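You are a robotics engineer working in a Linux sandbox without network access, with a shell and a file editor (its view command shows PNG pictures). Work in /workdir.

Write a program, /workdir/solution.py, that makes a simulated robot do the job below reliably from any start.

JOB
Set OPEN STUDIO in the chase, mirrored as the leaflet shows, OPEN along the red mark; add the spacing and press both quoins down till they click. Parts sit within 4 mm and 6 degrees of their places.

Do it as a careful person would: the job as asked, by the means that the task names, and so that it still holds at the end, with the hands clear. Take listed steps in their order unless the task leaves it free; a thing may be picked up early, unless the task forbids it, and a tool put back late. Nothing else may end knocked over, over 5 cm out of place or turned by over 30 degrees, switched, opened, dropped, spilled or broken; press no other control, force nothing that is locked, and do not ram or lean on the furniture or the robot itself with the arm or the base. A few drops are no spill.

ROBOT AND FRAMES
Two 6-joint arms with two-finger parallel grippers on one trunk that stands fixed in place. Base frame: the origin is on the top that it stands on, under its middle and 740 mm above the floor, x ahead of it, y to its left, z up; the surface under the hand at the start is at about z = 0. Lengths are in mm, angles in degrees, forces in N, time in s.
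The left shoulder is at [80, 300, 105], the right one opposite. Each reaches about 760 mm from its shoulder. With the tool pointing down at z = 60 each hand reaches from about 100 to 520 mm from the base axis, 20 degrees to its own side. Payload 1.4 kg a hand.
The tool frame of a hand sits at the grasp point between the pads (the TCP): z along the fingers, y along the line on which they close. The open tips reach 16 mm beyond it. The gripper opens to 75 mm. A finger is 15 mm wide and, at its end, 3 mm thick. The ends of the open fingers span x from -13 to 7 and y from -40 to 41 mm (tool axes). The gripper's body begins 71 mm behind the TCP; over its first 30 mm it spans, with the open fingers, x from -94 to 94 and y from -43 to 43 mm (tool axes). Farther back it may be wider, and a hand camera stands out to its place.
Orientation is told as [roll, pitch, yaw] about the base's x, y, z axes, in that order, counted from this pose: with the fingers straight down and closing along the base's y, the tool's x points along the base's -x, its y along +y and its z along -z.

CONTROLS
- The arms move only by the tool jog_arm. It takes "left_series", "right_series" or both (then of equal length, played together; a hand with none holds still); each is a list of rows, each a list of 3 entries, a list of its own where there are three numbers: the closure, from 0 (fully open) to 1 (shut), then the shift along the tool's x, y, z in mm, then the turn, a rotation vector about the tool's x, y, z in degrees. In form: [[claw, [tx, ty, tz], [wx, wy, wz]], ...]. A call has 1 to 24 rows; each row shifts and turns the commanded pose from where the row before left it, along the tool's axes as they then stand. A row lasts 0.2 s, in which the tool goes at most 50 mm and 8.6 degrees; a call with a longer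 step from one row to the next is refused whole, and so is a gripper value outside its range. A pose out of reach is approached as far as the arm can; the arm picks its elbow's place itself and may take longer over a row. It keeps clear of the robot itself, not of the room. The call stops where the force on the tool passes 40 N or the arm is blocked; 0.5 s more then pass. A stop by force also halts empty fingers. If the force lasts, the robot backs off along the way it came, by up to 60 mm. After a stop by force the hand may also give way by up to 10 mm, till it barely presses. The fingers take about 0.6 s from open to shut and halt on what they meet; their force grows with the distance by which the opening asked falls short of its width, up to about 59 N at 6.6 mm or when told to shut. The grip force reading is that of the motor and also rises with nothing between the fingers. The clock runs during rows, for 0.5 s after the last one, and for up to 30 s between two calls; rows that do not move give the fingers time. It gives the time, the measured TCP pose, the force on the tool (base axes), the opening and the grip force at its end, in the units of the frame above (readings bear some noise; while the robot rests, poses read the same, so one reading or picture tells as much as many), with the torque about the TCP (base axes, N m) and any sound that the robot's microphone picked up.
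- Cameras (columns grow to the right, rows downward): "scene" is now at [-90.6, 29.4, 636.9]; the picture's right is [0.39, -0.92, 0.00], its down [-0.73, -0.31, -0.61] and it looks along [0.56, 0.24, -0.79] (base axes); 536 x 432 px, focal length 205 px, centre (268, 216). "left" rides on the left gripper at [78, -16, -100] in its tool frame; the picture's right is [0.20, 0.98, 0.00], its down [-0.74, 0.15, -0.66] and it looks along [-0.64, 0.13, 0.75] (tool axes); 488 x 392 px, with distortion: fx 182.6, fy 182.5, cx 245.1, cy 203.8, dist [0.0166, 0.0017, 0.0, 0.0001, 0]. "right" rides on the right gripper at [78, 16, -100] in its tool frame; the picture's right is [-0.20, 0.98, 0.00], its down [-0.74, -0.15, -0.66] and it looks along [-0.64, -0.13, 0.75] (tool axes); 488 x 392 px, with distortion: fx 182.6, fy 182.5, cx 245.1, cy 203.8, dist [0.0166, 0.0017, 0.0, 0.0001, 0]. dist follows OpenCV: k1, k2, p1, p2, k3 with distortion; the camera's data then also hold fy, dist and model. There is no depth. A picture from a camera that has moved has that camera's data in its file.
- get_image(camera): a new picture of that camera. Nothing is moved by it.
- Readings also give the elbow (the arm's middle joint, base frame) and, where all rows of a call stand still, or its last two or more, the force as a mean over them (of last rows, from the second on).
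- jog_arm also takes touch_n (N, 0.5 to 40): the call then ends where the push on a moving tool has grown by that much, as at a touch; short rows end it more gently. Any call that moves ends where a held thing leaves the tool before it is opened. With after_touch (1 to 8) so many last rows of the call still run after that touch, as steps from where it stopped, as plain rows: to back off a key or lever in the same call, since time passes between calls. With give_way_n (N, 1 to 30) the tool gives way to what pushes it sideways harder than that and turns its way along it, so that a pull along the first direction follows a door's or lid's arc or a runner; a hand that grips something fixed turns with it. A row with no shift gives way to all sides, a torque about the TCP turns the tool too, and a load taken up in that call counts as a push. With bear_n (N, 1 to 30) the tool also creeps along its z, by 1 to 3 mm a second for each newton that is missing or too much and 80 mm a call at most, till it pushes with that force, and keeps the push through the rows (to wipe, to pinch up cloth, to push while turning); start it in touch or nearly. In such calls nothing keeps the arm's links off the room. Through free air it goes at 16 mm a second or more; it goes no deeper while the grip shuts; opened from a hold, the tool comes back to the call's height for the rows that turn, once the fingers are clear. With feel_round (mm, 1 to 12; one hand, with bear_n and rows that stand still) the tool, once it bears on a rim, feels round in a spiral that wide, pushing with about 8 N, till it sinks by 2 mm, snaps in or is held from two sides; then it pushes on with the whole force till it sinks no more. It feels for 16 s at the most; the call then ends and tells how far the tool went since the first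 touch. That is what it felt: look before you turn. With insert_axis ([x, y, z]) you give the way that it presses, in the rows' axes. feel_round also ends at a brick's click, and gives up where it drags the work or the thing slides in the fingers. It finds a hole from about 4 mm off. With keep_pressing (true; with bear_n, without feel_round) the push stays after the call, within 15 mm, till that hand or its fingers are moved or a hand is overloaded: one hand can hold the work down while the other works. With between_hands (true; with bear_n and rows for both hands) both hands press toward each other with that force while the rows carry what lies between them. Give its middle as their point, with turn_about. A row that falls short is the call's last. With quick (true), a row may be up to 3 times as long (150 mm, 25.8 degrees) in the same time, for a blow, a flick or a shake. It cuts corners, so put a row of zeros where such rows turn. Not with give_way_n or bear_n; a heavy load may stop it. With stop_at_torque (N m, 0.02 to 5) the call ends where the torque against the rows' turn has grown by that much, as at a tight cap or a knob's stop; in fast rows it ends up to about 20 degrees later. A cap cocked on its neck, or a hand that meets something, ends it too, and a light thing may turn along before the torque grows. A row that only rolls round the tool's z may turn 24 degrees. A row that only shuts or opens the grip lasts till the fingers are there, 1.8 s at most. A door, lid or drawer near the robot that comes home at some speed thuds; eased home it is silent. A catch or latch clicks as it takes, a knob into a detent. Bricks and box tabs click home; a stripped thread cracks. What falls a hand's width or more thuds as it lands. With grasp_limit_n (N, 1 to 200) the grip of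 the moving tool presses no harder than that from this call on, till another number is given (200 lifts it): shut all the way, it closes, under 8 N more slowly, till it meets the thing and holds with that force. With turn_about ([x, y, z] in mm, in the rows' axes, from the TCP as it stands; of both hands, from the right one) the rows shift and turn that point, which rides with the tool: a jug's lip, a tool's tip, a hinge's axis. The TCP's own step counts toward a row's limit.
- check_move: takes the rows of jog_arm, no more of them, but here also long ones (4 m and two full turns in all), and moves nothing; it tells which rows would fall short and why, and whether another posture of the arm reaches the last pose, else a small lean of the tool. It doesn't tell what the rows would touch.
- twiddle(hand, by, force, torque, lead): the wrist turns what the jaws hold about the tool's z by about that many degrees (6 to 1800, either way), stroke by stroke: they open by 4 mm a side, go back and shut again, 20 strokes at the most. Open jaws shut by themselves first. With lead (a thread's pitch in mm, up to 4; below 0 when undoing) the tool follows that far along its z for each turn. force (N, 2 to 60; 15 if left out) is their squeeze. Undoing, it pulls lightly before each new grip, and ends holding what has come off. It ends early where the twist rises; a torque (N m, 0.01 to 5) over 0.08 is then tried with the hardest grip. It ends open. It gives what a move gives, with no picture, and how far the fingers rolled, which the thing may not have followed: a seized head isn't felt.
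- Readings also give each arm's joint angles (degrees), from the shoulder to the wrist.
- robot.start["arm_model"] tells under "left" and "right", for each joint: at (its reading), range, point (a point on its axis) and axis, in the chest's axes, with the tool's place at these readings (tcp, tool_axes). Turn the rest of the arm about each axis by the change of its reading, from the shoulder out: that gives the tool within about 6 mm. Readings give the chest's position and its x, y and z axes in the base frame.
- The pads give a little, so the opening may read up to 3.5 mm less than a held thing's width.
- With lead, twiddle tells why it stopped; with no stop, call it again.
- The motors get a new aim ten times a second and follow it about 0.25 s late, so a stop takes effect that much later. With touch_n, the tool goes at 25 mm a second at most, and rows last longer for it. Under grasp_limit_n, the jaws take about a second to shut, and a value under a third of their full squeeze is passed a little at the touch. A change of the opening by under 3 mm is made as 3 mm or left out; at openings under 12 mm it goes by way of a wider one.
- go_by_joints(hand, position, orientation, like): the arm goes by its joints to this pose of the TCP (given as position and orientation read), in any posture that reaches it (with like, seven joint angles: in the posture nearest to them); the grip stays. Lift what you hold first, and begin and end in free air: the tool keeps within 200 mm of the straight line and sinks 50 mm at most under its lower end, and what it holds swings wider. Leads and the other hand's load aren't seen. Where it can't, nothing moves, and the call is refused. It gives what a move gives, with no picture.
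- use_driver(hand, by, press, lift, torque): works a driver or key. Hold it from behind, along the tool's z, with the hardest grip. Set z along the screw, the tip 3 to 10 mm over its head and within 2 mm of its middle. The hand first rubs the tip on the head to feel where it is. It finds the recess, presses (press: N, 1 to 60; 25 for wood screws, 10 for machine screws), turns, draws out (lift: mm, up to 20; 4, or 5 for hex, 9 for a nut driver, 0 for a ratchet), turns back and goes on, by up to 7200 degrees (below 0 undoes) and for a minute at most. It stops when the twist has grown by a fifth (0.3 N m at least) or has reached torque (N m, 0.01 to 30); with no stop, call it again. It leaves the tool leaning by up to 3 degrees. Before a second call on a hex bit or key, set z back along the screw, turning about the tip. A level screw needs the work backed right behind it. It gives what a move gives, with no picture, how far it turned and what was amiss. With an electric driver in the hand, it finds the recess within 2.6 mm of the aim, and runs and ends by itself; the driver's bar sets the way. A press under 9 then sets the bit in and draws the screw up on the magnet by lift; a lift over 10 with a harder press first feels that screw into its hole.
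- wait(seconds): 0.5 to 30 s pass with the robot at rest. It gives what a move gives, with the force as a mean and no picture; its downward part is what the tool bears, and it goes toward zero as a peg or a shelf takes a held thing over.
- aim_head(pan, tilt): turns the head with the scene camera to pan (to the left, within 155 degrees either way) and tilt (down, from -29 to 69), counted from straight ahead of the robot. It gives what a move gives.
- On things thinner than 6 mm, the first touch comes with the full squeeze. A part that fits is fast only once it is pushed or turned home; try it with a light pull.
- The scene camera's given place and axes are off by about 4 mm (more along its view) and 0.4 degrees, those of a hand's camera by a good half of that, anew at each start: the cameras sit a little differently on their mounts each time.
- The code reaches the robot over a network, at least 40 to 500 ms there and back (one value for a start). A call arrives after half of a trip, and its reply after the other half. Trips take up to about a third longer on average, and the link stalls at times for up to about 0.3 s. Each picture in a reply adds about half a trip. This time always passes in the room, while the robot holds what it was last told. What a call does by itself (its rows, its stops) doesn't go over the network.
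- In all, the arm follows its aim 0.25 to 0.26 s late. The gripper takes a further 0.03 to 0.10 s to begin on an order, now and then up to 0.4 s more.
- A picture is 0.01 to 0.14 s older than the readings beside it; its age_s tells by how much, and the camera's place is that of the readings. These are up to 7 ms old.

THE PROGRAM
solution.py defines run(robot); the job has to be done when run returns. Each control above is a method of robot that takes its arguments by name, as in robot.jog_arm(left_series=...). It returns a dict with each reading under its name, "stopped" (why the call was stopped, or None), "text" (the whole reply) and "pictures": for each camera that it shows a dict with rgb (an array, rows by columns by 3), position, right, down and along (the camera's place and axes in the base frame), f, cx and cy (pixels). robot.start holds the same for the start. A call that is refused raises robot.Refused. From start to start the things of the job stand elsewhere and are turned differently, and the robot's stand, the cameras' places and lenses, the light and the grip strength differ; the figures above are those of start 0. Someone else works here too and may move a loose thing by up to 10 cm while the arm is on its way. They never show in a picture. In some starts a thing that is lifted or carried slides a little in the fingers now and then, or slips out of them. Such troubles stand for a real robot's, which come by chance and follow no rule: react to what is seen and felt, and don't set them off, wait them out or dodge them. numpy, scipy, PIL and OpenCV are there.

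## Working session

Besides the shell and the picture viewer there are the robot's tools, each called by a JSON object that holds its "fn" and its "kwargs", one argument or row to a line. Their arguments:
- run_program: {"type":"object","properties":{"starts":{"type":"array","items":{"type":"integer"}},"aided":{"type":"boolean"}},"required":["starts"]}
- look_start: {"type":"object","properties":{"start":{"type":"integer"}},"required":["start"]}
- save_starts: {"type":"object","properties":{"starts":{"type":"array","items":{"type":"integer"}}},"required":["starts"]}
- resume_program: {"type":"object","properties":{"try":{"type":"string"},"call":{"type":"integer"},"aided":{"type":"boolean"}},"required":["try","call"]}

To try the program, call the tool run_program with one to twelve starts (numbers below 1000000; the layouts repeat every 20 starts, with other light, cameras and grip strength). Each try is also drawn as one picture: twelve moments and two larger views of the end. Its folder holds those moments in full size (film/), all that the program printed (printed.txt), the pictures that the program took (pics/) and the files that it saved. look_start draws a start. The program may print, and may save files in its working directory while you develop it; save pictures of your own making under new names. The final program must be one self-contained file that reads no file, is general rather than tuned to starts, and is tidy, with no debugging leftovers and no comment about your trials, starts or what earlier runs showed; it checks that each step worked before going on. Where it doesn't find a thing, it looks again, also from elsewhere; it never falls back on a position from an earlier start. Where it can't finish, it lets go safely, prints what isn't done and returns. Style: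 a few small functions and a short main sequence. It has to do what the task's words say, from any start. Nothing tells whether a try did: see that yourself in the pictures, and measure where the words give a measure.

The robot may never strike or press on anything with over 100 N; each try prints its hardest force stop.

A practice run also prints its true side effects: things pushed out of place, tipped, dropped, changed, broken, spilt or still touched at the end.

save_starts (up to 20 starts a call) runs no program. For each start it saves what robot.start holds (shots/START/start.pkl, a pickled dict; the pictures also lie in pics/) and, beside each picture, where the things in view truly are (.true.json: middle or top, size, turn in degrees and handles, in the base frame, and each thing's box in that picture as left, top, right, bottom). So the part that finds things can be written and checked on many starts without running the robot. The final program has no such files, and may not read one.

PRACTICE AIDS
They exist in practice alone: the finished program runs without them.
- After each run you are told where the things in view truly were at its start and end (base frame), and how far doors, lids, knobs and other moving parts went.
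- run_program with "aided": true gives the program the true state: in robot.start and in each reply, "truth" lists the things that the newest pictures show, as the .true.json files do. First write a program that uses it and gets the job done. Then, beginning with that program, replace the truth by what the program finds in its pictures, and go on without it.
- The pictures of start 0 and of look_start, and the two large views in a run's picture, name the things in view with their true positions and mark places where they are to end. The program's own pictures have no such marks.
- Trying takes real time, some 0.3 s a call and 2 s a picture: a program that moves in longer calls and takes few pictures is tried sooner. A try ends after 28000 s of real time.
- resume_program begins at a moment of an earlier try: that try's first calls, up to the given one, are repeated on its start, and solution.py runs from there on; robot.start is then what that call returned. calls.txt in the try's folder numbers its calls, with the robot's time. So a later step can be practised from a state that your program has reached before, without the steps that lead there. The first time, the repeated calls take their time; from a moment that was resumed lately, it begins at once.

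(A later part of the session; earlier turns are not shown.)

View /workdir/runs/026_start89/film.png

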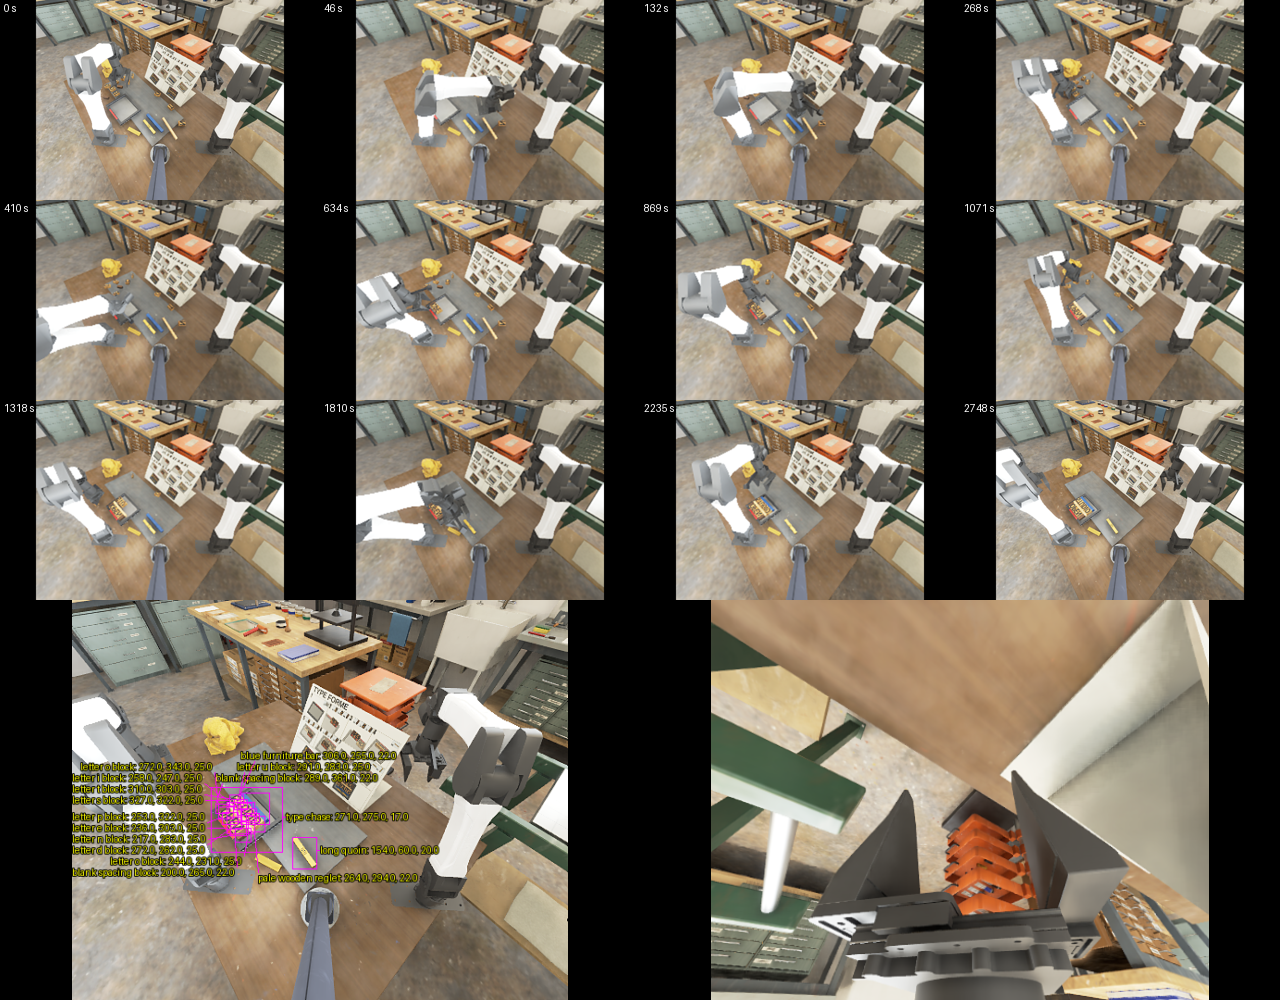

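```bash
cd /workdir; cat src/s7.py src/s8.py src/s9.py
```

```text
# ---------------------------------------------------------------- choosing how to hold a part

PAD, SPARE, REGRASP = shift(-1.5, 0, 11), 12, 4
FINGER_FACE = np.array([(x, 0, z) for z in range(-9, 16, 2) for x in np.arange(5.5, np.interp(-z, -FINGER[:, 0], FINGER[:, 1]), -2)])


def grasps(kind):
    """The poses of the tool in a part's frame that hold it, the widths they close on, how poorly each holds,
    and how far the touch reaches along and across the fingers."""
    shape, found = SHAPES[kind], []
    lo, hi, _ = shape.boxes[0]
    turns = (spin(Y, np.arange(0, 360, 10))[:, None] @ spin(Z, np.array([0, 180])) @ np.linalg.inv(PAD)).reshape(-1, 4, 4)
    for axis in np.flatnonzero(shape.half < 25):
        frame, others = np.eye(4)[:, [(axis + 2) % 3, axis, (axis + 1) % 3, 3]], np.arange(3) != axis
        spots = [[*np.linspace(a + 4, b - 4, 3)] + [b - 2] * (kind in QUOINS) + [a + 1.5, b - 1.5] * int(b < 7)
                 if b <= 25 else [-35, -15, 0, 15, 35] for a, b in zip(lo, hi)]
        spots = grid(*[[0] if i == axis else spots[i] for i in range(3)])
        G = (shift(*spots.reshape(-1, 3).T)[:, None] @ frame @ turns).reshape(-1, 4, 4)
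        face = carry(G, FINGER_FACE)[..., others]
        touching = ((face > lo[others]) & (face < hi[others])).all(-1)
        lever = norm((face * touching[..., None]).sum(1), axis=1) / touching.sum(1)
        cost = np.maximum(60 - touching.sum(1), 0) ** 2 / 900 + (lever / 25) ** 2 + 2 * (axis == Z and kind in LETTERS)
        clear = carry(np.linalg.inv(G), corners(Thing(kind, np.eye(4))))[..., Z].min(1) > -45
        spans = np.ptp(np.where(touching[..., None], FINGER_FACE, PAD[:3, 3])[..., [Z, X]], axis=1)
        found.append((G[clear], np.full(clear.sum(), 2 * shape.half[axis]), cost[clear], spans[clear]))
    return [np.concatenate(column) for column in zip(*found)]


def awkwardness(arm, bench, poses, widths, spare, but=None, least=1):
    """A cost for having the fingers at poses, opened by spare more than the widths; infinite where they lack the least room."""
    lean = np.degrees(np.arccos(np.clip(-poses[..., Z, Z], -1, 1)))
    cost = np.where(lean < 61, (lean / 35) ** 2, np.inf)
    cost[cost < np.inf] += strain(arm, poses[cost < np.inf], hover(poses[cost < np.inf]))
    for width in np.unique(widths):
        for back in (0, 15):
            some = (cost < np.inf) & (widths == width)
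            room = bench.room(poses[some] @ shift(z=-back), hand_points(width, width + spare), but)
            cost[some] += np.where(room > least, np.maximum(5 - room, 0) ** 2 / 6 + 10 * np.maximum(1 - room, 0), np.inf)
    return cost


def vetted(arm, poses, cost, handicap):
    """The costs of poses; of those close to the arm's base only the best few stay, and only if the robot admits them."""
    close = (norm(poses[..., :2, 3] - SHOULDER[:2], axis=-1) < 230) & (cost < np.inf)
    for rank, i in enumerate(np.flatnonzero(close)[np.argsort((cost + handicap)[close])]):
        margins = (margin for margin in MARGINS if rank < 30 and admits(arm, poses.reshape(-1, 4, 4)[i], margin))
        cost.flat[i] += (MARGINS[0] - next(margins, -np.inf)) / 3
    return cost


def resting_poses(bench, part):
    """Poses at two free spots in which a part can be put down to be taken anew, and how shaky each is."""
    taken = bench.heap > 0
    for thing in [*bench.scene()[:-2], bench.leaflet]:
        taken |= covers(thing, 0) & (thing is not part)
    edge = beyond(bench.board, PLAN)
    free = np.minimum(CELL * cv2.distanceTransform(1 - taken.astype(np.uint8), cv2.DIST_L2, 5), np.minimum(np.abs(edge) + 10, 215 - edge))
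    free = np.minimum(free, norm(PLAN, axis=2) - 100) - part.shape.radius
    poses = []
    for radius in (280, 380):
        spot = PLAN.reshape(-1, 3)[(np.minimum(free, 60) - ((REACH - radius) / 16) ** 2).argmax()]
        for face, yaw in itertools.product([np.eye(4), spin(X, 90), spin(X, -90), spin(Y, 90), spin(Y, -90)], range(0, 360, 20)):
            poses.append(set_down(part.kind, *spot[:2], spin(Z, yaw) @ face, bench.ground(spot)).T)
    poses = np.array(poses)
    return poses, np.abs(poses[:, Z, :3]) @ part.shape.half / 25


class Plan:
    """How to take a part, and where to put it down on the way, so as to bring it to one of its landings in the chase."""

    def __init__(self, arm, bench, part, landings):
        self.chase, self.landings, self.rests = bench.chase, landings, part.T[None]
        G, widths, poor, spans = grasps(part.kind)
        slants = grid(*[[0, -10, 10, -20, 20]] * 2).reshape(-1, 2)
        approaches = G @ (PAD @ spin(X, slants[:, 0]) @ spin(Z, slants[:, 1]) @ np.linalg.inv(PAD))[:, None]
        take = awkwardness(arm, bench, part.T @ approaches, widths, SPARE, part, -3) + poor
        take += ((norm(slants, axis=1) * part.shape.radius / 220) ** 2)[:, None] * (1 + 5 * bench.doubts(part))
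        # Fingers that come in aslant turn the part square only if they touch it broadly enough.
        skew = np.tan(np.radians(np.abs(slants)))[:, None] * widths[:, None]
        take += (np.maximum(6 + skew - spans, 0) * (skew > 0)).sum(-1)
        # A part with marks goes into the chase only after they have been seen from above.
        self.after, goals = np.r_[np.full(len(landings), np.inf if unread(part) else 0), 50], self.stops[:-1, None] @ G
        onward = direct = vetted(arm, goals, awkwardness(arm, bench, goals, widths, 3, part, -1.5), poor).min(0)
        # Only the fingers tell for certain on which of its long faces a blank rests.
        self.gauging = part.kind == "blank" and not part.gauged and take[:, widths < 25].min() < 12
        if self.gauging:
            onward = np.where(widths < 25, 0, np.inf)
        elif unread(part) or (take + direct).min() > REGRASP + 1 + (poor + direct).min():
            rests, shaky = resting_poses(bench, part)
            handling = awkwardness(arm, bench, rests[:, None] @ G, widths, SPARE, part)
            leaving, onward = np.where((rests[:, Z, Z, None] < .7) & unread(part), np.inf, direct), np.inf
            for _ in range(3):
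                after = REGRASP + shaky + (handling + poor + np.minimum(leaving, onward)).min(1)
                onward = (handling + after[:, None]).min(0)
            onward = np.minimum(onward, direct + self.after[0])
            self.rests, self.after = np.r_[self.rests, rests], np.r_[self.after, after]
        slant, best = cheapest(arm, part.T @ approaches, take + onward)
        self.cost = take[slant, best] + onward[best]
        self.part, self.grasp, self.approach, self.width = part, G[best], approaches[slant, best], widths[best]
        self.spare = SPARE + norm(slants[slant]) / 2

    @property
    def stops(self):
        """The poses to which the part may be brought; `after` holds the cost of going on from each."""
        return np.r_[self.chase.T @ self.landings, self.rests]

    def next_stop(self, arm, bench, grasp, reached):
        """The number of the best stop for the part as it really is held, and how far above it to let go."""
        rises, detour = np.array([[0], [2], [5]]), np.arange(len(self.stops)) != reached
        poses = lifted(self.stops @ grasp, rises)
        cost = awkwardness(arm, bench, poses, self.width, 1, least=-2) + self.after + rises / 2 + 2 * detour
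        rise, stop = cheapest(arm, poses, cost, [2])
        return stop, rises[rise, 0]


# ---------------------------------------------------------------- handling parts

def grip(arm, bench, plan):
    """Shuts the fingers on a loose part as planned; gives the tool's pose in the part's frame."""
    part = plan.part
    arm.open(plan.width + plan.spare)
    travel(arm, bench, hover(part.T @ plan.approach))
    if not confirm(arm, bench, part, [arm.look()]):
        raise Trouble("the %s is not where it was" % part.kind)
    T = part.T @ plan.approach
    arm.open(plan.width + plan.spare)
    if norm(untwist(between(arm.T, hover(T)))) > 25:
        travel(arm, bench, hover(T))
    arm.move(T @ shift(z=-25), within=1.2)
    bench.loose.remove(part)
    arm.move(T, 8, within=1.5)
    miss = untwist(between(T, arm.T))
    arm.open(0)
    return plan.grasp @ twist(miss * (1, 0, 1, 0, 1, 0))


def gauge(arm, bench, plan):
    """The gripped part as its width shows it to rest: the same one, or one like it on another face."""
    part, across = plan.part, (plan.part.T @ plan.grasp)[:3, Y]
    excess = lambda p: arm.opening + arm.pad_give - 2 * np.abs(across @ p.T[:3, :3]) @ p.shape.half
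    if part.kind not in LETTERS:
        part = min([part, *lookalikes(part, [part.kind])], key=lambda p: abs(excess(p)) + .1 * (p is not part) - .01 * p.T[Z, Z])
    if not -3 < excess(part) < 1.5:
        bench.letdowns.append(part.place)
        raise Trouble("the fingers missed the %s" % part.kind)
    if plan.width == 42:
        arm.pad_give = np.clip(arm.pad_give - excess(part) / 2, 0, 3)
    part.gauged |= plan.width < 25
    return part


def carry_over(arm, bench, part, T, grasp):
    travel(arm, bench, hover(T @ grasp), carry(np.linalg.inv(grasp), box_points(-part.shape.half, part.shape.half, 12)))


def sight_held(arm, bench, part, grasp, view):
    """The held part as a view shows it; it is taken to have slid along the fingers only if that is plain."""
    for slide in (1, .1):
        held = fit_along(part.at(arm.T @ np.linalg.inv(grasp)), [view], bench.scene(), (3, .3, 3 * slide, .4, 8 * slide, .4), arm.T, .01)
        slid = untwist(between(grasp, between(held.T, arm.T)))
        if abs(slid[Z]) > 4 or abs(slid[4]) > 8:
            break
    return held


def bring(arm, bench, plan, grasp):
    """Lifts the gripped part and carries it over its next stop; gives the stop's number and the tool's pose in its frame."""
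    reached = None
    with suppress(NoWay):
        arm.move(lifted(arm.T, HOVER))
    for _ in range(4):
        stop, rise = plan.next_stop(arm, bench, grasp, reached)
        if stop == reached:
            return stop, between(plan.stops[stop], lifted(plan.stops[stop] @ grasp, rise))
        carry_over(arm, bench, plan.part, plan.stops[stop], grasp)
        reached, view = stop, arm.look()
        held = sight_held(arm, bench, plan.part, grasp, view)
        grasp = between(held.T, arm.T)
        if plan.after[stop] == 0 and not sight_chase(bench, [view], held):
            raise Trouble("the chase is not where it was")
    raise Trouble("the %s keeps sliding" % plan.part.kind)


def lower(arm, T, leeway=8):
    """Brings a held part to just over its rest with the tool at T; gives T, raised if the part has touched down already."""
    arm.move(lifted(T, 28), within=1.2)
    arm.move(lifted(T, 4), 10, within=1)
    early = between(shift(*T[:3, 3]), arm.T)[Z, 3] * arm.borne
    if early > leeway:
        arm.move(lifted(T, 60))
        raise Trouble("something is in the way")
    return lifted(T, early)


def put_back(arm, bench, part, T):
    """Takes the held part back to where the tool, at T, took it."""
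    carry_over(arm, bench, part, part.T, between(part.T, T))
    put_down(arm, lower(arm, T, np.inf))
    bench.loose.append(part)
    bench.letdowns.append(part.place)


def put_down(arm, T, slide=None):
    """Sets a lowered part down with the tool at T and lets go; it may first slide it sideways against something."""
    if slide is None:
        arm.stroke(lifted(T, -1.5))
    else:
        T, way = shift(*slide) @ T, slide / norm(slide)
        arm.stroke(shift(*way * OVERSHOOT) @ lifted(T, 4), shift(*way) @ lifted(T, -1.5))
    let_go(arm, 5)


def let_go(arm, spare):
    arm.open(arm.opening + spare)
    T = arm.T
    arm.move(T @ shift(z=-25), 8)
    arm.move(hover(T))


def fingertip(arm, bench, frames, leans):
    """The best pose of the shut fingers with their tips at one of the frames, closing along its y axis."""
    turns = spin(Z, np.array([0, 180]))[:, None] @ spin(Y, 180 - np.array(leans)) @ shift(z=-TIP)
    poses = frames[:, None, None] @ turns
    return poses[cheapest(arm, poses, awkwardness(arm, bench, poses, 0, 0))]


def back_off(arm):
    """Lets go and draws the hand away from whatever it was at."""
    with suppress(Trouble):
        arm.open(arm.opening + 8 * (arm.opening > 5))
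    with suppress(Trouble):
        arm.move(arm.T @ shift(z=-25), 8)
    with suppress(Trouble):
        arm.follow(np.linspace(arm.q, arm.q - (0, 8, 0, 0, 0, 0)), 15)


# ---------------------------------------------------------------- setting the forme

SIDE_GAP, BAR_GAP, END_GAP, QUOIN_DROP, OVERSHOOT = 6.5, 7.5, 9, 9.5, 5


def landing(bench, number):
    """The poses in the chase to which a part is lowered: clear of the others, or for a quoin just inside its gap."""
    kind, _, v = FORME[number]
    behind = [bench.offset(n)[X] for n in bench.forme if n == number - 1 and FORME[n][2] == v]
    gap = BAR_GAP if kind in BARS else SIDE_GAP - min([0] + behind)
    return (shift(z=QUOIN_DROP) if kind in QUOINS else shift(-gap, -END_GAP)) @ home(number) @ symmetries(kind)


def settle(arm, bench, part, before):
    """Takes up a part that was put down to be taken anew; one that has turned its marks into sight is read again."""
    if unread(before) and not unread(part):
        part = study(arm, bench, part, [], namesakes(part.kind))
    if not part:
        raise Trouble("the %s is not where it was put" % before.kind)
    bench.add(part)


def best_plan(arm, bench, number):
    """The easiest way to fetch a part for a place in the forme; parts that can't be taken are left to be found anew."""
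    kind, plans = FORME[number][0], []
    parts = [part for part in bench.loose if part.kind == kind]
    for part in parts:
        with suppress(NoWay):
            plans.append(Plan(arm, bench, part, landing(bench, number)))
    if not plans:
        for part in parts:
            bench.forget(part)
        raise Trouble("the %s %s" % (kind, "can't be taken" if parts else "is missing"))
    return min(plans, key=lambda plan: plan.cost)


def set_part(arm, bench, number):
    """Brings a part into the chase, turning it or fetching it nearer on the way if need be."""
    for _ in range(10):
        plan = best_plan(arm, bench, number)
        grasp = grip(arm, bench, plan)
        part, origin = gauge(arm, bench, plan), arm.T
        if plan.gauging or part is not plan.part:
            let_go(arm, 8)
            bench.loose.append(part)
            continue
        try:
            stop, grasp = bring(arm, bench, plan, grasp)
            T = lower(arm, plan.stops[stop] @ grasp)
        except Trouble:
            if arm.opening > plan.width - 5:
                put_back(arm, bench, part, origin)
            raise
        if plan.after[stop] == 0:
            return put_in(arm, bench, number, plan.landings[stop], T)
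        put_down(arm, T)
        settle(arm, bench, part.at(plan.stops[stop]), part)
    raise Trouble("the %s did not come right" % FORME[number][0])


def put_in(arm, bench, number, pose, T):
    """Slides the part that was lowered to a pose in the chase against its neighbour, and checks that it stays there."""
    kind, u, _ = FORME[number]
    rest = (0, 0, -QUOIN_DROP) if kind in QUOINS else (u - pose[X, 3], 0, 0)
    put_down(arm, T, None if kind in QUOINS else bench.chase.T[:3, :3] @ rest)
    bench.forme[number] = Thing(kind, bench.chase.T @ shift(*rest) @ pose)
    check(arm, bench, [number], [arm.look()])


def check(arm, bench, numbers, views=()):
    for part in inspect(arm, bench, numbers, views):
        raise Trouble("the %s is not where it was put" % part.kind)


def push(arm, bench, number, axis, overshoot):
    """Pushes a set part home along an axis of the chase with the shut fingertips; tells whether there was room for them."""
    part, miss, clearance = bench.forme[number], bench.offset(number)[axis], 3
    way, gap = bench.chase.T[:3, axis] * -np.sign(miss), abs(miss)
    spot = local(bench.chase, part.place - way * (np.abs(way @ part.T[:3, :3]) @ part.shape.half + 4 + clearance))
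    heights = FLOOR + np.array([8, 13.5] + [19.5] * (part.kind in QUOINS))
    try:
        T = fingertip(arm, bench, bench.chase.T @ shift(*spot[:2], heights) @ spin(Z, 90 * (axis == X)), range(-30, 31, 15))
    except NoWay:
        return False
    arm.open(0)
    travel(arm, bench, lifted(T, 25))
    arm.move(lifted(T, 18), within=1)
    with suppress(NoWay):
        arm.stroke(T, shift(*way * (clearance + gap + overshoot)) @ T, shift(*way * gap) @ T)
    arm.move(lifted(arm.T, 25))
    part.T = shift(*way * gap) @ part.T
    return True


def close_up(arm, bench, number):
    """Pushes a part against its neighbour if it stands off; after the last of a line, the whole line is pushed home."""
    whole = number in LINE_ENDS
    line = [n for n in range(number + 1) if FORME[n][2] == FORME[number][2]] if whole else [number]
    upward = whole and number + 1 not in bench.forme
    for overshoot in OVERSHOOT * np.array([1, 1.5, 2]):
        pushes = [(n, Y) for n in line if upward and bench.offset(n)[Y] < -.8]
        pushes += [(number, X)] * int(bench.offset(number)[X] < (-1.2 if whole else -4))
        if not any([push(arm, bench, n, axis, overshoot) for n, axis in pushes]):
            break
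        check(arm, bench, line)


def tighten(arm, bench):
    """Looks the forme over and pushes home what stands off, so that a quoin finds its gap."""
    check(arm, bench, list(bench.forme))
    for number in LINE_ENDS:
        close_up(arm, bench, number)


def locked(arm, bench):
    """The numbers of the quoins that have clicked and not popped out again; a sound is put down to the nearest that can make it."""
    numbers = set()
    for sound, place in arm.sounds:
        able = [n for n, (kind, _, _) in enumerate(FORME) if kind in QUOINS and (n in numbers) == (sound == "pop")]
        numbers ^= set(sorted(able, key=lambda n: norm(local(bench.chase, place) - home(n)[:3, 3]))[:1])
    return numbers


def press(arm, bench, number):
    """Presses a quoin down by its ribs till it has clicked, which it does only near the middle of its gap."""
    along = QUOINS.index(FORME[number][0])
    for spot, tolerance, overshoot in (0, 2.2, 2), (10, 1.2, 3), (-10, 1.2, 4):
        if abs(bench.offset(number)[along]) > tolerance and number not in locked(arm, bench):
            with suppress(NoWay):
                push(arm, bench, number, along, overshoot)
        quoin = bench.forme[number]
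        frames = quoin.T @ shift(spot, 0, quoin.shape.half[Z] + 10) @ spin(Z, np.array([0, 90]))
        # These leans keep the wrist nearly over the fingertips, which would slide off otherwise.
        T = fingertip(arm, bench, frames, (5, 14, 23))
        arm.open(0)
        travel(arm, bench, lifted(T, 20))
        arm.move(T, 8, within=1)
        arm.stroke(lifted(T, -8))
        for force in 12, 21, 30, 30:
            arm.play([np.zeros(6)] * 12, bear_n=force)
            if number in locked(arm, bench):
                break
        with suppress(NoWay):
            arm.move(lifted(arm.T, 40), 8, within=10)
            arm.move(lifted(T, 25), within=10)
        if number in locked(arm, bench):
            return
        check(arm, bench, [number])
    raise Trouble("the %s does not click" % quoin.kind)


# ---------------------------------------------------------------- the job

def work(arm, bench, last, attempt):
    """Does what is still to be done up to a part of the forme; another attempt begins by taking stock."""
    if attempt:
        take_stock(arm, bench, survey(arm, bench, attempt))
    for number, (kind, _, _) in enumerate(FORME[:last + 1]):
        if number not in bench.forme:
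            if kind in QUOINS:
                tighten(arm, bench)
            set_part(arm, bench, number)
        if kind not in QUOINS and number + 1 not in bench.forme and (attempt or number == last):
            close_up(arm, bench, number)
        if kind in QUOINS and number not in locked(arm, bench):
            press(arm, bench, number)
    if len(locked(arm, bench)) < sum(kind in QUOINS for kind, _, _ in FORME[:last + 1]):
        raise Trouble("a quoin has popped out")


def persist(arm, step, attempts):
    """Whether a step works within so many attempts; after each failure the hand is drawn clear."""
    for attempt in range(attempts):
        try:
            step(attempt)
            return True
        except Exception as trouble:
            print("Setback:", trouble)
            back_off(arm)
    return False


def review(arm, bench, attempt):
    """Takes a last look at the forme; another attempt first puts right what it can."""
    work(arm, bench, len(FORME) - 1, attempt)
    check(arm, bench, list(bench.forme))
    for fault in undone(arm, bench):
        raise Trouble(fault)


def park(arm, bench):
    travel(arm, bench, arm.calibration.pose(np.r_[40, HIGH[0], 0]))
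    arm.open(WIDEST)


def undone(arm, bench):
    for number, (kind, _, _) in enumerate(FORME):
        if number not in bench.forme or norm(bench.offset(number)[:3]) > 4 or norm(bench.offset(number)[3:]) > 6:
            yield "the %s is not in its place" % kind
        elif kind in QUOINS and number not in locked(arm, bench):
            yield "the %s has not clicked" % kind


def run(robot):
    arm, bench = Arm(robot), Bench(robot)
    if persist(arm, lambda attempt: find_feet(arm, bench), 3):
        if all(persist(arm, lambda attempt: work(arm, bench, number, attempt), 8) for number in range(len(FORME))):
            persist(arm, lambda attempt: review(arm, bench, attempt), 3)
        persist(arm, lambda attempt: park(arm, bench), 2)
    faults = list(undone(arm, bench))
    print("Not done: " + "; ".join(faults) if faults else "The forme is set and locked.")
```

```bash
cd /workdir; cat dev/spy.py dev/off.py dev/ed.py; cat src/s2.py
```

```text
# ---- dev harness
import pickle as _pk, time as _time, traceback as _tb
np.set_printoptions(precision=1, suppress=True, linewidth=220)
_log = open('log.txt', 'w'); _S = dict(t=0, n=0, truth={}, pics=[], t0=_time.time(), calls=[])
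def say(*a): print('[%d c%d r%d]' % (_S['t'], _S['n'], _time.time() - _S['t0']), *a, file=_log, flush=True)
class Spy:
    def __init__(self, robot): self.robot, self.start, self.Refused, self.last = robot, robot.start, robot.Refused, robot.start
    def jog_arm(self, **k):
        _S['n'] += 1; r = self.last = self.robot.jog_arm(**k); _S['t'] = r.get('t', 0)
        _S['calls'].append((_S['n'], k, {a: b for a, b in r.items() if a.startswith('left') or a in ('t', 'stopped', 'text')}))
        extra = [a for a in r if not a.startswith(('left_', 'right_', 'chest', 'head', 'left joints allow', 'stops so far')) and a not in ('t', 'stopped', 'text', 'pictures', 'truth')]
        if r['stopped'] or extra: say('   !', r['stopped'], {a: r[a] for a in extra})
        return r
    def get_image(self, **k):
        _S['n'] += 1; g = self.robot.get_image(**k); g.update({a: v for a, v in self.last.items() if a not in g}); g['call'] = _S['n']
        for p in g['pictures'].values(): p['rgb'] = np.asarray(p['rgb'])
        _S['pics'].append(g); _S['truth'] = g.get('truth', []); return g
    def check_move(self, **k):
        _S['n'] += 1; r = self.robot.check_move(**k)
        if 'left hand would fall short' in r: _S['short'] = _S.get('short', 0) + 1
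        return r
    def __getattr__(self, name):
        def call(**k):
            _S['n'] += 1; return getattr(self.robot, name)(**k)
        return call
def _yaw(T): return np.degrees(np.arctan2(T[1, 0], T[0, 0]))
def _tilt(T): return np.degrees(np.arccos(np.clip(T[2, 2], -1, 1)))
def _d(p): return 'None' if p is None else '%s %s y%.0f t%.0f s%.2f' % (p.kind, p.place, _yaw(p.T), _tilt(p.T), getattr(p, 'score', -1))
def _wrap(name, before=None, after=None):
    f = globals()[name]
    def g(*a, **k):
        x = before(*a, **k) if before else None
        r = f(*a, **k)
        if after: after(r, x, *a, **k)
        return r
    globals()[name] = g
def _pack(arm, bench):
    th = lambda p: (p.kind, p.T)
    return dict(cal=arm.calibration.values, mount=arm.mount, given=arm.given_mount, closure=arm.closure, board=th(bench.board), chase=th(bench.chase), leaflet=th(bench.leaflet),
                loose=[th(p) for p in bench.loose], forme={n: th(p) for n, p in bench.forme.items()}, heap=bench.heap.astype(np.float16), posts=bench.posts)
_states = {}
def _snap(arm, bench, *a, **k):
    _states[_S['n']] = _pack(arm, bench); _S['arm'], _S['bench'] = arm, bench
def _look(self, _f=Arm.look):
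    v = _f(self); v.call = _S['n']; _S['pics'][-1].update(T=v.T, tool=self.T, opening=self.opening); return v
Arm.look = _look
def _move(self, T, pace=15, within=np.inf, _f=Arm.move):
    n = _S['n']; r = _f(self, T, pace, within); m = untwist(between(self.T, T))
    _S.setdefault('moves', []).append((_S['n'], _S['n'] - n, within, m, T))
    if _S['n'] - n > 4: say('   move calls', _S['n'] - n, m)
    return r
Arm.move = _move
_wrap('find_feet', None, lambda r, x, arm, bench: say('feet', arm.calibration.values, _d(bench.chase)))
_wrap('find_parts', None, lambda r, x, *a: say('candidates', '; '.join('%s %.2f' % (p.kind, p.score) for p in r)))
_wrap('study', lambda arm, bench, part, *a: (_snap(arm, bench), _d(part))[1], lambda r, x, *a: say('  study', x, '->', _d(r)))
_wrap('take_stock', lambda arm, bench, views: (_snap(arm, bench), say('stock views', [v.call for v in views])), lambda r, x, arm, bench, views: say('stock missing', dict(bench.missing())))
_wrap('set_part', lambda arm, bench, n: (_snap(arm, bench), say('SET', n, FORME[n][0], 'refusals', _S.get('short', 0))), lambda r, x, arm, bench, n: n in bench.forme and say('  offset', bench.offset(n)[[0, 1, 5]], 's%.2f' % bench.forme[n].score))
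_wrap('grip', lambda arm, bench, plan: (_snap(arm, bench), plan.part.T, say('  pick', _d(plan.part), 'cost %.1f spare %.0f lean %.0f' % (plan.cost, plan.spare, 180 - _tilt(plan.part.T @ plan.approach)), 'pad', carry(plan.grasp, PAD[:3, 3])))[1],
      lambda r, x, arm, bench, plan: say('  held %.1f/%.0f' % (arm.opening, plan.width), 'seen', untwist(between(x, plan.part.T))[[0, 1, 2]], 's%.2f' % plan.part.score))
_wrap('still_there', None, lambda r, x, part, *a: r or say('    NOT THERE', _d(part), 'seen', _d(_S['seen']), 'exp %.0f' % _S['seen'].expected))
_wrap('bring', None, lambda r, x, arm, bench, plan, grasp: say('  stop', r[0], 'after %.1f' % plan.after[r[0]], 'slid', untwist(between(grasp, r[1]))[::2], 's%.2f' % _S['held']))
_wrap('sight_chase', lambda bench, *a: bench.chase.T, lambda r, x, bench, *a: norm(untwist(between(x, bench.chase.T))) > 2 and say('    chase', untwist(between(x, bench.chase.T)), bench.chase.place, 'y%.1f t%.1f' % (_yaw(bench.chase.T), _tilt(bench.chase.T))))
_wrap('push', lambda arm, bench, n, axis, *a: say('  push', n, axis, bench.offset(n)[[0, 1, 5]]))
_wrap('close_up', lambda arm, bench, n: (_snap(arm, bench), _S['n'])[1], lambda r, x, arm, bench, n: _S['n'] > x and say('  closed', *[bench.offset(m)[[0, 1, 5]] for m in range(n + 1) if m in bench.forme and FORME[m][2] == FORME[n][2]]))
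_wrap('park', lambda arm, bench: _snap(arm, bench), lambda r, x, arm, bench: say('FINAL', *[bench.offset(m)[[0, 1, 5]] for m in sorted(bench.forme)]))
_wrap('sight_held', None, lambda r, x, *a: _S.update(held=r.score))
_wrap('fit_along', None, lambda r, x, *a: _S.update(seen=r))
_wrap('tighten', lambda arm, bench: (_snap(arm, bench), say('TIGHTEN')), lambda r, x, arm, bench: say('  tight', *[bench.offset(m)[[0, 1, 5]] for m in LINE_ENDS]))
_wrap('lower', None, lambda r, x, arm, T, *a: arm.borne and say('  borne', r[2, 3] - T[2, 3]))
_wrap('press', lambda arm, bench, n: (_snap(arm, bench), say('PRESS', n)))
_print = print
def print(*a, **k):
    if 'file' not in k: say('PRINT', *a)
    if len(a) > 1 and isinstance(a[1], Exception) and not isinstance(a[1], Trouble): say('BUG', ''.join(_tb.format_exception(a[1]))[-900:])
    _print(*a, **k)
_run = run
def run(robot):
    try:
        _run(Spy(robot))
    except Exception:
        say(_tb.format_exc()); _print(_tb.format_exc()[-600:])
    finally:
        say('END'); _pk.dump(dict(start=robot.start, pics=_S['pics'], states=_states, calls=_S['calls'], moves=_S.get('moves')), open('log.pkl', 'wb'))
import os; os.environ['OMP_NUM_THREADS']=os.environ['OPENBLAS_NUM_THREADS']='1'
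import sys,glob,pickle,time
for f in sorted(glob.glob('/workdir/%s/s*.py'%os.environ.get('SRC','src'))): exec(compile(open(f).read(),f,'exec'))
sys.path.insert(0,'/workdir/dev')
from mont import mont
from multiprocessing import Pool
np.set_printoptions(precision=1,suppress=True,linewidth=190)
STARTS=[0,2,3,4,5,6,7,8,9,11]
def kind(t):
    n=t['name']
    if 'letter' in n: return n.split()[1].upper()
    for k,v in dict(blank='blank',reglet='reglet',blue='blue bar',long='long quoin',short='short quoin',chase='chase').items():
        if k in n: return v
def load(s):
    L=pickle.load(open(f'/workdir/runs/007_start{s}/log.pkl','rb')); T={}
    for g in L:
        for t in g['truth']:
            if kind(t): T[(t['name'],round(t['centre'][0]/20),round(t['centre'][1]/20))]=t
    return L,list(T.values())
def draw(v,things,scene=None,z=2,col=(0,255,0)):
    im=cv2.resize(v.rgb[:,:,::-1].clip(0,255).astype(np.uint8),None,fx=z,fy=z,interpolation=cv2.INTER_CUBIC)
    for t in things:
        o=Outline(v,t,things if scene is None else scene)
        for p in v.project(carry(t.T,o.edges[:,:3]))[0]: cv2.circle(im,tuple((((p+.5)*z-.5)*16).round().astype(int).tolist()),6,col,-1,cv2.LINE_AA,4)
    return im
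def yaw(T): return np.degrees(np.arctan2(T[1,0],T[0,0]))
def tilt(T): return np.degrees(np.arccos(np.clip(T[2,2],-1,1)))
NEW=[0,2,3,5,6,8,9,10,14,19]
class Replay:
    """Gives the logged pictures in turn; moves arrive exactly."""
    def __init__(self,s,run='013'):
        self.L=pickle.load(open(f'/workdir/runs/{run}_start{s}/log.pkl','rb')); self.start=self.L[0]; self.i=0; self.T=read_pose(self.start); T={}
        for g in self.L:
            for t in g.get('truth',[]):
                if kind(t): T[(t['name'],round(t['centre'][0]/20),round(t['centre'][1]/20))]=t
        self.truth=list(T.values())
    def jog_arm(self,left_series,**k):
        from scipy.spatial.transform import Rotation as Rot
        for c,t,w in left_series: self.T=self.T@twist(np.r_[t,w])
        return dict(left_position=self.T[:3,3],left_orientation=Rot.from_matrix((self.T@DOWN)[:3,:3]).as_euler('xyz',degrees=True),left_gripper_width=75*(1-c),stopped=None)
    def check_move(self,**k): return {}
    def get_image(self,camera):
        self.i+=1; g=self.L[self.i]; self.T=read_pose(g); return g
class Run:
    """A logged try."""
    def __init__(self,name):
        d=glob.glob('/workdir/runs/%s*/log.pkl'%name)[0]; self.__dict__.update(pickle.load(open(d,'rb'))); self.by={g['call']:g for g in self.pics}
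    def state(self,call):
        s=self.states[max(c for c in self.states if c<=call)]
        class R: start=self.start
        arm,bench=Arm(R),Bench(R); arm.calibration=Calibration(s['cal']); arm.mount=s['mount']
        bench.board,bench.chase,bench.leaflet=(Thing(*s[k]) for k in ('board','chase','leaflet'))
        bench.loose=[Thing(*p) for p in s['loose']]; bench.forme={n:Thing(*p) for n,p in s['forme'].items()}; bench.heap=s['heap'].astype(float)
        return arm,bench
    def view(self,call,arm=None):
        arm=arm or self.state(10**6)[0]; g=self.by[call]; p=g['pictures']['left']; q=backward(View(p).T@np.linalg.inv(arm.given_mount))
        tool=arm.calibration.pose(q); v=View(p,tool@arm.mount,q); v.hide_hand(tool,g['opening']); v.call=call; v.tool=tool; return v
    def truth(self,call): return [t for t in self.by[call].get('truth',[]) if kind(t)]
def crop(v,place,things=(),scene=None,r=70,z=3):
    im=draw(v,list(things),scene,z); u,w=(v.project(np.asarray(place,float))[0]*z).round().astype(int); r*=z
    return np.pad(im,((2*r,2*r),(2*r,2*r),(0,0)))[max(0,w+r):,max(0,u+r):][:2*r,:2*r]
def sheet(ims,n=3,f='tmp/m.png'):
    ims=list(ims); ims+=[0*ims[0]]*(-len(ims)%n); cv2.imwrite(f,np.vstack([np.hstack(ims[i:i+n]) for i in range(0,len(ims),n)]))
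def sub(f,a,b):
    f='/workdir/src/'+f+'.py' if '/' not in f else f
    s=open(f).read(); assert s.count(a)==1,(f,a,s.count(a)); open(f,'w').write(s.replace(a,b))
def redo(f,name,new):
    """Replaces a top-level def or class."""
    import re
    f='/workdir/src/'+f+'.py'; s=open(f).read()
    m=re.search(r'^(def|class) %s\b.*?(?=^\S|\Z)'%name,s,re.S|re.M); assert m,name
    tail=m.group(0)[len(m.group(0).rstrip('\n')):]
    open(f,'w').write(s[:m.start()]+(new.strip('\n')+tail if new else '')+s[m.end():])


# ---------------------------------------------------------------- fitting models to pictures

CHANNELS = np.array([[.45, .45, .45], [1, 0, -1], [-1, 2, -1]], "f").T
STEP, SPAN, GRAIN = .5, 5, .012
WINDOW = np.exp(-.5 * (np.arange(-SPAN, SPAN + 1) / 3.5) ** 2).astype("f")


def sample(image, uv, mode=cv2.INTER_LINEAR):
    shape = uv.shape[:-1] + image.shape[2:]
    if not uv.size:
        return np.zeros(shape, image.dtype)
    uv = uv.astype("f").reshape(len(uv), -1, 2)
    return cv2.remap(image, uv[..., 0], uv[..., 1], mode).reshape(shape)


def tints(rgb):
    """Lightness, warmth and yellowness on a scale on which the light only shifts them."""
    return np.log(rgb + 8) @ CHANNELS


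class View:
    """A picture and its camera's pose T; a hand's picture also knows the motor angles q."""

    def __init__(self, picture, T=None, q=None):
        if T is None:
            T = shift(*picture["position"])
            u, _, v = np.linalg.svd(np.array([picture["right"], picture["down"], picture["along"]]).T)
            T[:3, :3] = u @ v
        self.T, self.q, self.rgb = T, q, cv2.GaussianBlur(picture["rgb"].astype("f"), (0, 0), .5)
        self.focal = np.array([picture["f"], picture.get("fy", picture["f"])])
        self.centre, self.bend = np.array([picture["cx"], picture["cy"]]), picture.get("dist", (0, 0))
        self.colours = self.rgb @ CHANNELS
        self.free = np.pad(np.ones(np.array(self.rgb.shape[:2]) - 4, np.uint8), 2)

    def hide_hand(self, tool, opening):
        hand = np.zeros_like(self.free)
        for side in (-1, 1):
            uv = self.project(carry(tool, finger_points(opening, side)))[0]
            cv2.fillConvexPoly(hand, cv2.convexHull(uv.round().astype(np.int32)), 1)
        self.grey = np.median(tints(self.rgb[hand > 0]), 0)
        hand[int(self.project(carry(tool, [6.5, 0, -45]))[0][1]):] = 1
        self.free &= 1 - cv2.dilate(hand, np.ones((5, 5), np.uint8))

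    def hide(self, thing):
        uv = grid(*[np.arange(0, n, 4) + 1.5 for n in self.free.shape])[..., ::-1]
        clear = cast(self.T[:3, 3], self.rays(uv).reshape(-1, 3), [thing])[0].reshape(uv.shape[:2]) > 1e8
        self.free &= cv2.resize(cv2.erode(clear.astype(np.uint8), None), self.free.shape[::-1])

    def stretch(self, xy):
        r2 = np.minimum((xy * xy).sum(-1, keepdims=True), 9)
        return 1 + self.bend[0] * r2 + self.bend[1] * r2 * r2

    def project(self, points):
        P = (points - self.T[:3, 3]) @ self.T[:3, :3]
        xy = P[..., :2] / np.maximum(P[..., 2:], 1)
        return self.centre + self.focal * xy * self.stretch(xy), P[..., 2]

    def rays(self, uv):
        xy = seen = (uv - self.centre) / self.focal
        for _ in range(3):
            xy = seen / self.stretch(xy)
        return np.concatenate([xy, np.ones_like(xy[..., :1])], -1) @ self.T[:3, :3].T

    def shows(self, points):
        uv, depth = self.project(points)
        return (depth > 20) & (sample(self.free, uv, cv2.INTER_NEAREST) > 0)

    def merit(self, thing):
        """How large and how whole a thing appears."""
        sight = self.T[:3, 3] - thing.place
        whole = self.shows(carry(thing.T, grid([-1, 0, 1], [-1, 0, 1], [1]).reshape(-1, 3) * thing.shape.half)).mean()
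        return whole ** 3 * self.focal[0] * max(sight[Z], 0) / (sight @ sight)


def cast(eye, rays, things):
    """The depth met along each ray, and the colour in the shade and in the light."""
    depth, colour = np.full(len(rays), 1e9, "f"), np.zeros((len(rays), 6), "f")
    unit = rays / norm(rays, axis=1, keepdims=True)
    for thing in things:
        shape, middle, R = thing.shape, thing.place - eye, thing.T[:3, :3]
        gap = middle @ middle - shape.radius ** 2
        near = np.flatnonzero(unit @ middle > (np.sqrt(gap) if gap > 0 else -np.inf))
        if not len(near):
            continue
        start, way = -middle @ R, (R.T @ rays[near].T + 1e-9).astype("f")
        for lo, hi, (top, side) in shape.boxes:
            t0, t1 = ((corner - start).astype("f")[:, None] / way for corner in (lo, hi))
            entry = np.minimum(t0, t1)
            t = entry.max(0)
            hit = (t > 0) & (t < np.maximum(t0, t1).min(0)) & (t < depth[near])
            depth[near[hit]] = t[hit]
            colour[near[hit]] = (side + np.abs(R[Z, :, None]) * (top - side))[entry[:, hit].argmax(0)]
        if shape.mask is not None and start[Z] > shape.level:
            t = (shape.level - start[Z]) / way[Z]
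            cell = (start[:2] + (t * way[:2]).T + shape.half[:2]) * 8 + 1.5
            cell = np.clip(cell, 0, np.array(shape.mask.shape[::-1]) - 1).astype(int)
            hit = (shape.mask[cell[:, Y], cell[:, X]] > 0) & (t > 0) & (t < depth[near] + .01)
            depth[near[hit]], colour[near[hit]] = t[hit], shape.ink[1] + abs(R[Z, Z]) * (shape.ink[0] - shape.ink[1])
    return depth, colour.reshape(-1, 2, 3)


class Outline:
    """The edge points of a thing that a view shows, and the colour steps expected across them."""

    def __init__(self, view, thing, scene):
        self.view, self.thing, eye = view, thing, view.T[:3, 3]
        scene = [thing] + [other for other in scene if other is not thing]
        edges = thing.shape.edges[view.shows(carry(thing.T, thing.shape.edges[:, :3]))]
        rays = carry(thing.T, edges[:, :3]) - eye
        length = norm(rays, axis=1)
        self.edges = edges[cast(eye, rays / length[:, None], scene)[0] > length - 1]
        across = self.place(np.arange(-SPAN - 4, SPAN + 4) + .5)
        colours = cast(eye, view.rays(across).reshape(-1, 3), scene)[1].reshape(*across.shape[:2], 2, 3) @ CHANNELS
        colours = gaussian_filter1d(colours, .95 / STEP, axis=1, mode="nearest")[:, 3:-3]
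        self.steps = np.diff(colours, axis=1) / (colours[..., :1].mean(1, keepdims=True) + 25) / STEP
        self.power = np.einsum("ntlc,t->nl", self.steps ** 2, WINDOW)

    def place(self, offsets):
        """Pixels across each edge point; notes its weight and how it moves with the thing."""
        T = self.thing.T
        points = carry(T, self.edges[:, :3])
        uv = self.view.project(points)[0]
        flow = (self.view.project(points[:, None] + .1 * T[:3, :3].T)[0] - uv[:, None]) * 10
        along = np.einsum("nk,nkj->nj", self.edges[:, 3:], flow)
        size = norm(along, axis=1) + 1e-9
        normal = along[:, ::-1] * (1, -1) / size[:, None]
        moves = np.einsum("nkj,nj->nk", flow, normal)
        self.weight, self.moves = np.minimum(size, 1), np.c_[moves, np.radians(np.cross(self.edges[:, :3], moves))]
        return uv[:, None] + normal[:, None] * (offsets * STEP)[:, None]

    def likeness(self, reach):
        """How well the picture matches each edge point, at every shift across it up to reach pixels."""
        k = round(reach / STEP)
        across = self.place(np.arange(-SPAN - 1 - k, SPAN + 1 + k) + .5)
        colours = sample(self.view.colours, across)
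        light = sliding_window_view(colours[..., 0], 2 * SPAN + 2, axis=1).mean(-1) + 25
        steps = np.diff(colours, axis=1) / STEP
        windows = sliding_window_view(steps, 2 * SPAN + 1, axis=1)
        both = np.array([np.einsum("ndct,ntc->nd", windows, self.steps[:, :, i] * WINDOW[:, None]) for i in (0, 1)]) / light
        seen = sliding_window_view((steps ** 2).sum(2), 2 * SPAN + 1, axis=1) @ WINDOW / light ** 2
        free = sample(self.view.free, across[:, SPAN:-SPAN - 1], cv2.INTER_NEAREST)
        return (2 * both / (self.power.T[..., None] + seen + GRAIN)).max(0) * free, np.arange(-k, k + 1) * STEP

    def pull(self, scale):
        """Normal equations of the motion of the thing that lays its edges on the picture's."""
        likeness, offsets = self.likeness(2.5 * scale)
        votes = np.maximum(likeness, 0) ** 6 * np.exp(-.5 * (offsets / scale) ** 2) + 1e-9
        votes /= votes.sum(1, keepdims=True)
        miss, strength = votes @ offsets, np.maximum((votes * likeness).sum(1), 0)
        weight = self.weight * strength ** 2 / (scale ** 2 + (miss / .6) ** 2)
        return self.moves.T @ (self.moves * weight[:, None]), self.moves.T @ (weight * miss) * 1.2

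    def tally(self):
        """How much of the outline the picture confirms, and how much there is to confirm."""
        likeness = self.likeness(STEP)[0].max(1).clip(0)
        return np.array([likeness @ self.weight, (self.power / (self.power + GRAIN)).max(1) @ self.weight])


def joint_pull(outlines, frame, scale):
    """Normal equations of the motion of a frame on which the outlined things ride."""
    A, b = np.zeros((6, 6)), np.zeros(6)
    for outline in outlines:
        (H, pull), J = outline.pull(scale), adjoint(between(frame, outline.thing.T))
        A, b = A + J.T @ H @ J, b + J.T @ pull
    return A, b


def fit(thing, views, scene, sigma, axes=np.eye(4), scales=(4, 3, 3, 2, 2, 1.5, 1, 1, 1), riders=()):
    """Moves a thing and its riders onto their edges, by about sigma (along and about the axes) at most; gives its score."""
    first, turn, bodies = thing.T, np.kron(np.eye(2), between(axes, thing.T)[:3, :3]), [thing, *riders]
    prior = turn.T @ np.diag(1 / np.square(sigma)) @ turn
    for i, scale in enumerate(scales):
        if i % 3 == 0:
            outlines = [Outline(view, body, scene) for body in bodies for view in views]
        thing.known, pull = joint_pull(outlines, thing.T, scale)
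        motion = twist(np.linalg.solve(thing.known + prior, pull - prior @ untwist(between(first, thing.T))))
        for body in bodies[::-1]:
            body.T = thing.T @ motion @ between(thing.T, body.T)
    confirmed, thing.expected = sum((outline.tally() for outline in outlines[:len(views)]), np.array([0, 2.]))
    thing.score = confirmed / thing.expected
    return thing.score


def slopes(colours):
    """A plan view's colour gradients along both axes, strong ones levelled."""
    colours = cv2.GaussianBlur(colours, (0, 0), 1)
    x, y = (cv2.Sobel(colours, -1, i, 1 - i) / (colours[..., :1] + 25) for i in (0, 1))
    size = np.sqrt((x * x + y * y).sum(2, keepdims=True) + .3)
    return x / size, y / size


def search(view, guesses, reach, cell, ground):
    """Slides each guess up to reach over a plan view of the picture; gives them back, best first."""
    eye, middle = view.T[:3, 3], guesses[0].place + (0, 0, 10)
    k, m = int(reach / cell), int(max(guess.shape.radius for guess in guesses) / cell) + 8
    plan = middle + grid(*[np.arange(-k - m, k + m + 1) * cell] * 2, [0])[:, :, 0]
    shown = cv2.erode(view.shows(plan).astype("f"), np.ones((5, 5)))[..., None]
    seen = [s * shown for s in slopes(sample(view.colours, view.project(plan)[0]))]
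    energy = sum(s * s for s in seen).sum(2)
    rays = plan[k:k + 2 * m + 1, k:k + 2 * m + 1] - eye
    found = []
    for guess in guesses:
        depth, colour = cast(eye, rays.reshape(-1, 3), [guess])
        colour[depth > 1e8] = PAINT[ground][0]
        body = cv2.dilate((depth < 1e8).reshape(rays.shape[:2]).astype(np.uint8), np.ones((5, 5)))
        x, y, w, h = cv2.boundingRect(body)
        model = [s[y:y + h, x:x + w] for s in slopes(colour[:, 0].reshape(rays.shape) @ CHANNELS)]
        area = np.s_[y:y + h + 2 * k, x:x + w + 2 * k]
        both = sum(cv2.matchTemplate(s[area], t, cv2.TM_CCORR) for s, t in zip(seen, model))
        clutter = cv2.matchTemplate(energy[area], body[y:y + h, x:x + w].astype("f"), cv2.TM_CCORR)
        score = 2 * both / (sum((t * t).sum() for t in model) + clutter + 10)
        i, j = np.unravel_index(score.argmax(), score.shape)
        found.append(guess.at(shift((i - k) * cell, (j - k) * cell) @ guess.T))
        found[-1].score = score[i, j]
    return sorted(found, key=lambda thing: -thing.score)


def finger_mount(views, mount, opening):
    """The camera's pose in the tool frame, set right by the fingers' outline in the views."""
    slope = [norm(np.dstack([cv2.Sobel(view.rgb, -1, i, 1 - i) for i in (0, 1)]), axis=2) for view in views]
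    outline = np.median([s / (s + 150) for s in slope], 0)
    ridge = [(6.5, thick, z) for z, _, thick in FINGER[1:-1]]
    lines = [((-8.2, 0, 14), (-38.1, 0, -28))] * 2 + [((-4, .5, 17.1), (3, .5, 17.1))] * 4 + list(zip(ridge, ridge[1:]))
    points = edge_points(lines)[:, :3] + (0, opening / 2, 0)
    points, view, d = np.r_[points, points * (1, -1, 1)], views[0], np.zeros(3)
    tool = view.T @ np.linalg.inv(mount)
    for blur in (3, 1.5, .7):
        image = cv2.GaussianBlur(outline, (0, 0), blur)
        d = minimize(lambda d: -map_coordinates(image, view.project(carry(tool, points - d))[0].T[::-1], order=1).mean(),
                     d, method="Nelder-Mead", options={"initial_simplex": d + np.eye(4, 3) * blur, "xatol": .03}).x
    return shift(*d) @ mount


def swing_onto(view, things, scene, pivot):
    """Turns a badly known camera about a pivot till the things' outlines fall on the picture's."""
    outlines = [Outline(view, thing, scene) for thing in things]
    likeness = np.vstack([np.maximum(o.likeness(30)[0], 0) ** 2 * o.weight[:, None] for o in outlines])
    moves = np.vstack([-o.moves @ adjoint(between(pivot, o.thing.T))[:, 3:] for o in outlines])
    if len(moves):
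        turns = grid(*[np.arange(-7.2, 7.3, .8)] * 3).reshape(-1, 3)
        columns = np.clip(np.round((turns @ moves.T + 30) / STEP), 0, likeness.shape[1] - 1).astype(int)
        score = cv2.dilate(likeness.astype("f"), np.ones((1, 11)))[np.arange(len(moves)), columns].sum(1)
        view.T = pivot @ twist(np.r_[0, 0, 0, turns[score.argmax()]]) @ between(pivot, view.T)


def align(view, things, scene, sigma, scales):
    """Moves a camera, by about sigma at most, till the things' outlines fall on the picture's."""
    first, prior = view.T, np.diag(1 / np.square(sigma))
    for i, scale in enumerate(scales):
        if i % 3 == 0:
            outlines = [Outline(view, thing, scene) for thing in things]
        known, pull = joint_pull(outlines, view.T, scale)
        view.T = view.T @ twist(-np.linalg.solve(known + prior, pull + prior @ untwist(between(first, view.T))))


def sightings(views, things, scene, scales):
    """Each thing's pose in each camera that shows it well, and how exactly it is known."""
    for (i, view), (j, thing) in itertools.product(enumerate(views), enumerate(things)):
        if view.merit(thing) > .25 or thing.kind in ("chase", "board"):
            seen, others = thing.at(thing.T), [other for other in scene if other is not thing]
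            if fit(seen, [view], others, (4, 4, 4, 2, 2, 2), scales=scales) > .35 and seen.expected > 25:
                blur = np.diag(np.square([.3] * 3 + [10 / thing.shape.radius] * 3))
                yield i, j, between(view.T, seen.T), np.linalg.inv(3 * np.linalg.inv(seen.known + 1e-6 * np.eye(6)) + blur)


def calibrate(calibration, mount, views, things, scene, scales):
    """Adjusts the arm's calibration, the cameras and the things together to what the views show.

    Each thing is held to its pose `rest` by its `sigma`. The scene camera is views[0].
    """
    seen, n = list(sightings(views, things, scene, scales)), len(calibration.values)
    sigma = np.concatenate([calibration.SIGMA, [4, 4, 6, .4, .4, .4]] + [[.5] * 3 + [.12] * 3] * (len(views) - 1)
                           + [thing.sigma for thing in things])
    x, poses = np.zeros(len(sigma)), [thing.rest for thing in things]
    x[:n] = calibration.values - calibration.MEAN
    for step in range(10):
        arms = [Calibration(calibration.MEAN + x[:n] + d) for d in np.eye(n + 1, n, -1) * 1e-3]
        nudges = [twist(d) for d in x[n:].reshape(-1, 6)]
        hands = [[arm.pose(view.q) @ mount for arm in arms] for view in views[1:]]
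        levers = [np.zeros((6, n))] + [np.array([untwist(between(Ts[0], T)) for T in Ts[1:]]).T * 1e3 for Ts in hands]
        for view, T, nudge in zip(views, [views[0].given] + [Ts[0] for Ts in hands], nudges):
            view.T = T @ nudge
        for thing, T, nudge in zip(things, poses, nudges[len(views):]):
            thing.T = T @ nudge
        A, b = np.diag(1 / sigma ** 2), -x / sigma ** 2
        for i, j, T, known in seen:
            expected, J = between(views[i].T, things[j].T), np.zeros((6, len(x)))
            J[:, n + 6 * i:][:, :6], J[:, n + 6 * (len(views) + j):][:, :6] = -adjoint(expected), np.eye(6)
            J[:, :n] = -adjoint(expected) @ levers[i]
            miss = untwist(between(expected, T))
            weight = known / (1 + miss @ known @ miss / (12 + 5000 * .2 ** step))
            A, b = A + J.T @ weight @ J, b + J.T @ weight @ miss
        x = x + np.linalg.solve(A, b)
    return arms[0]
```

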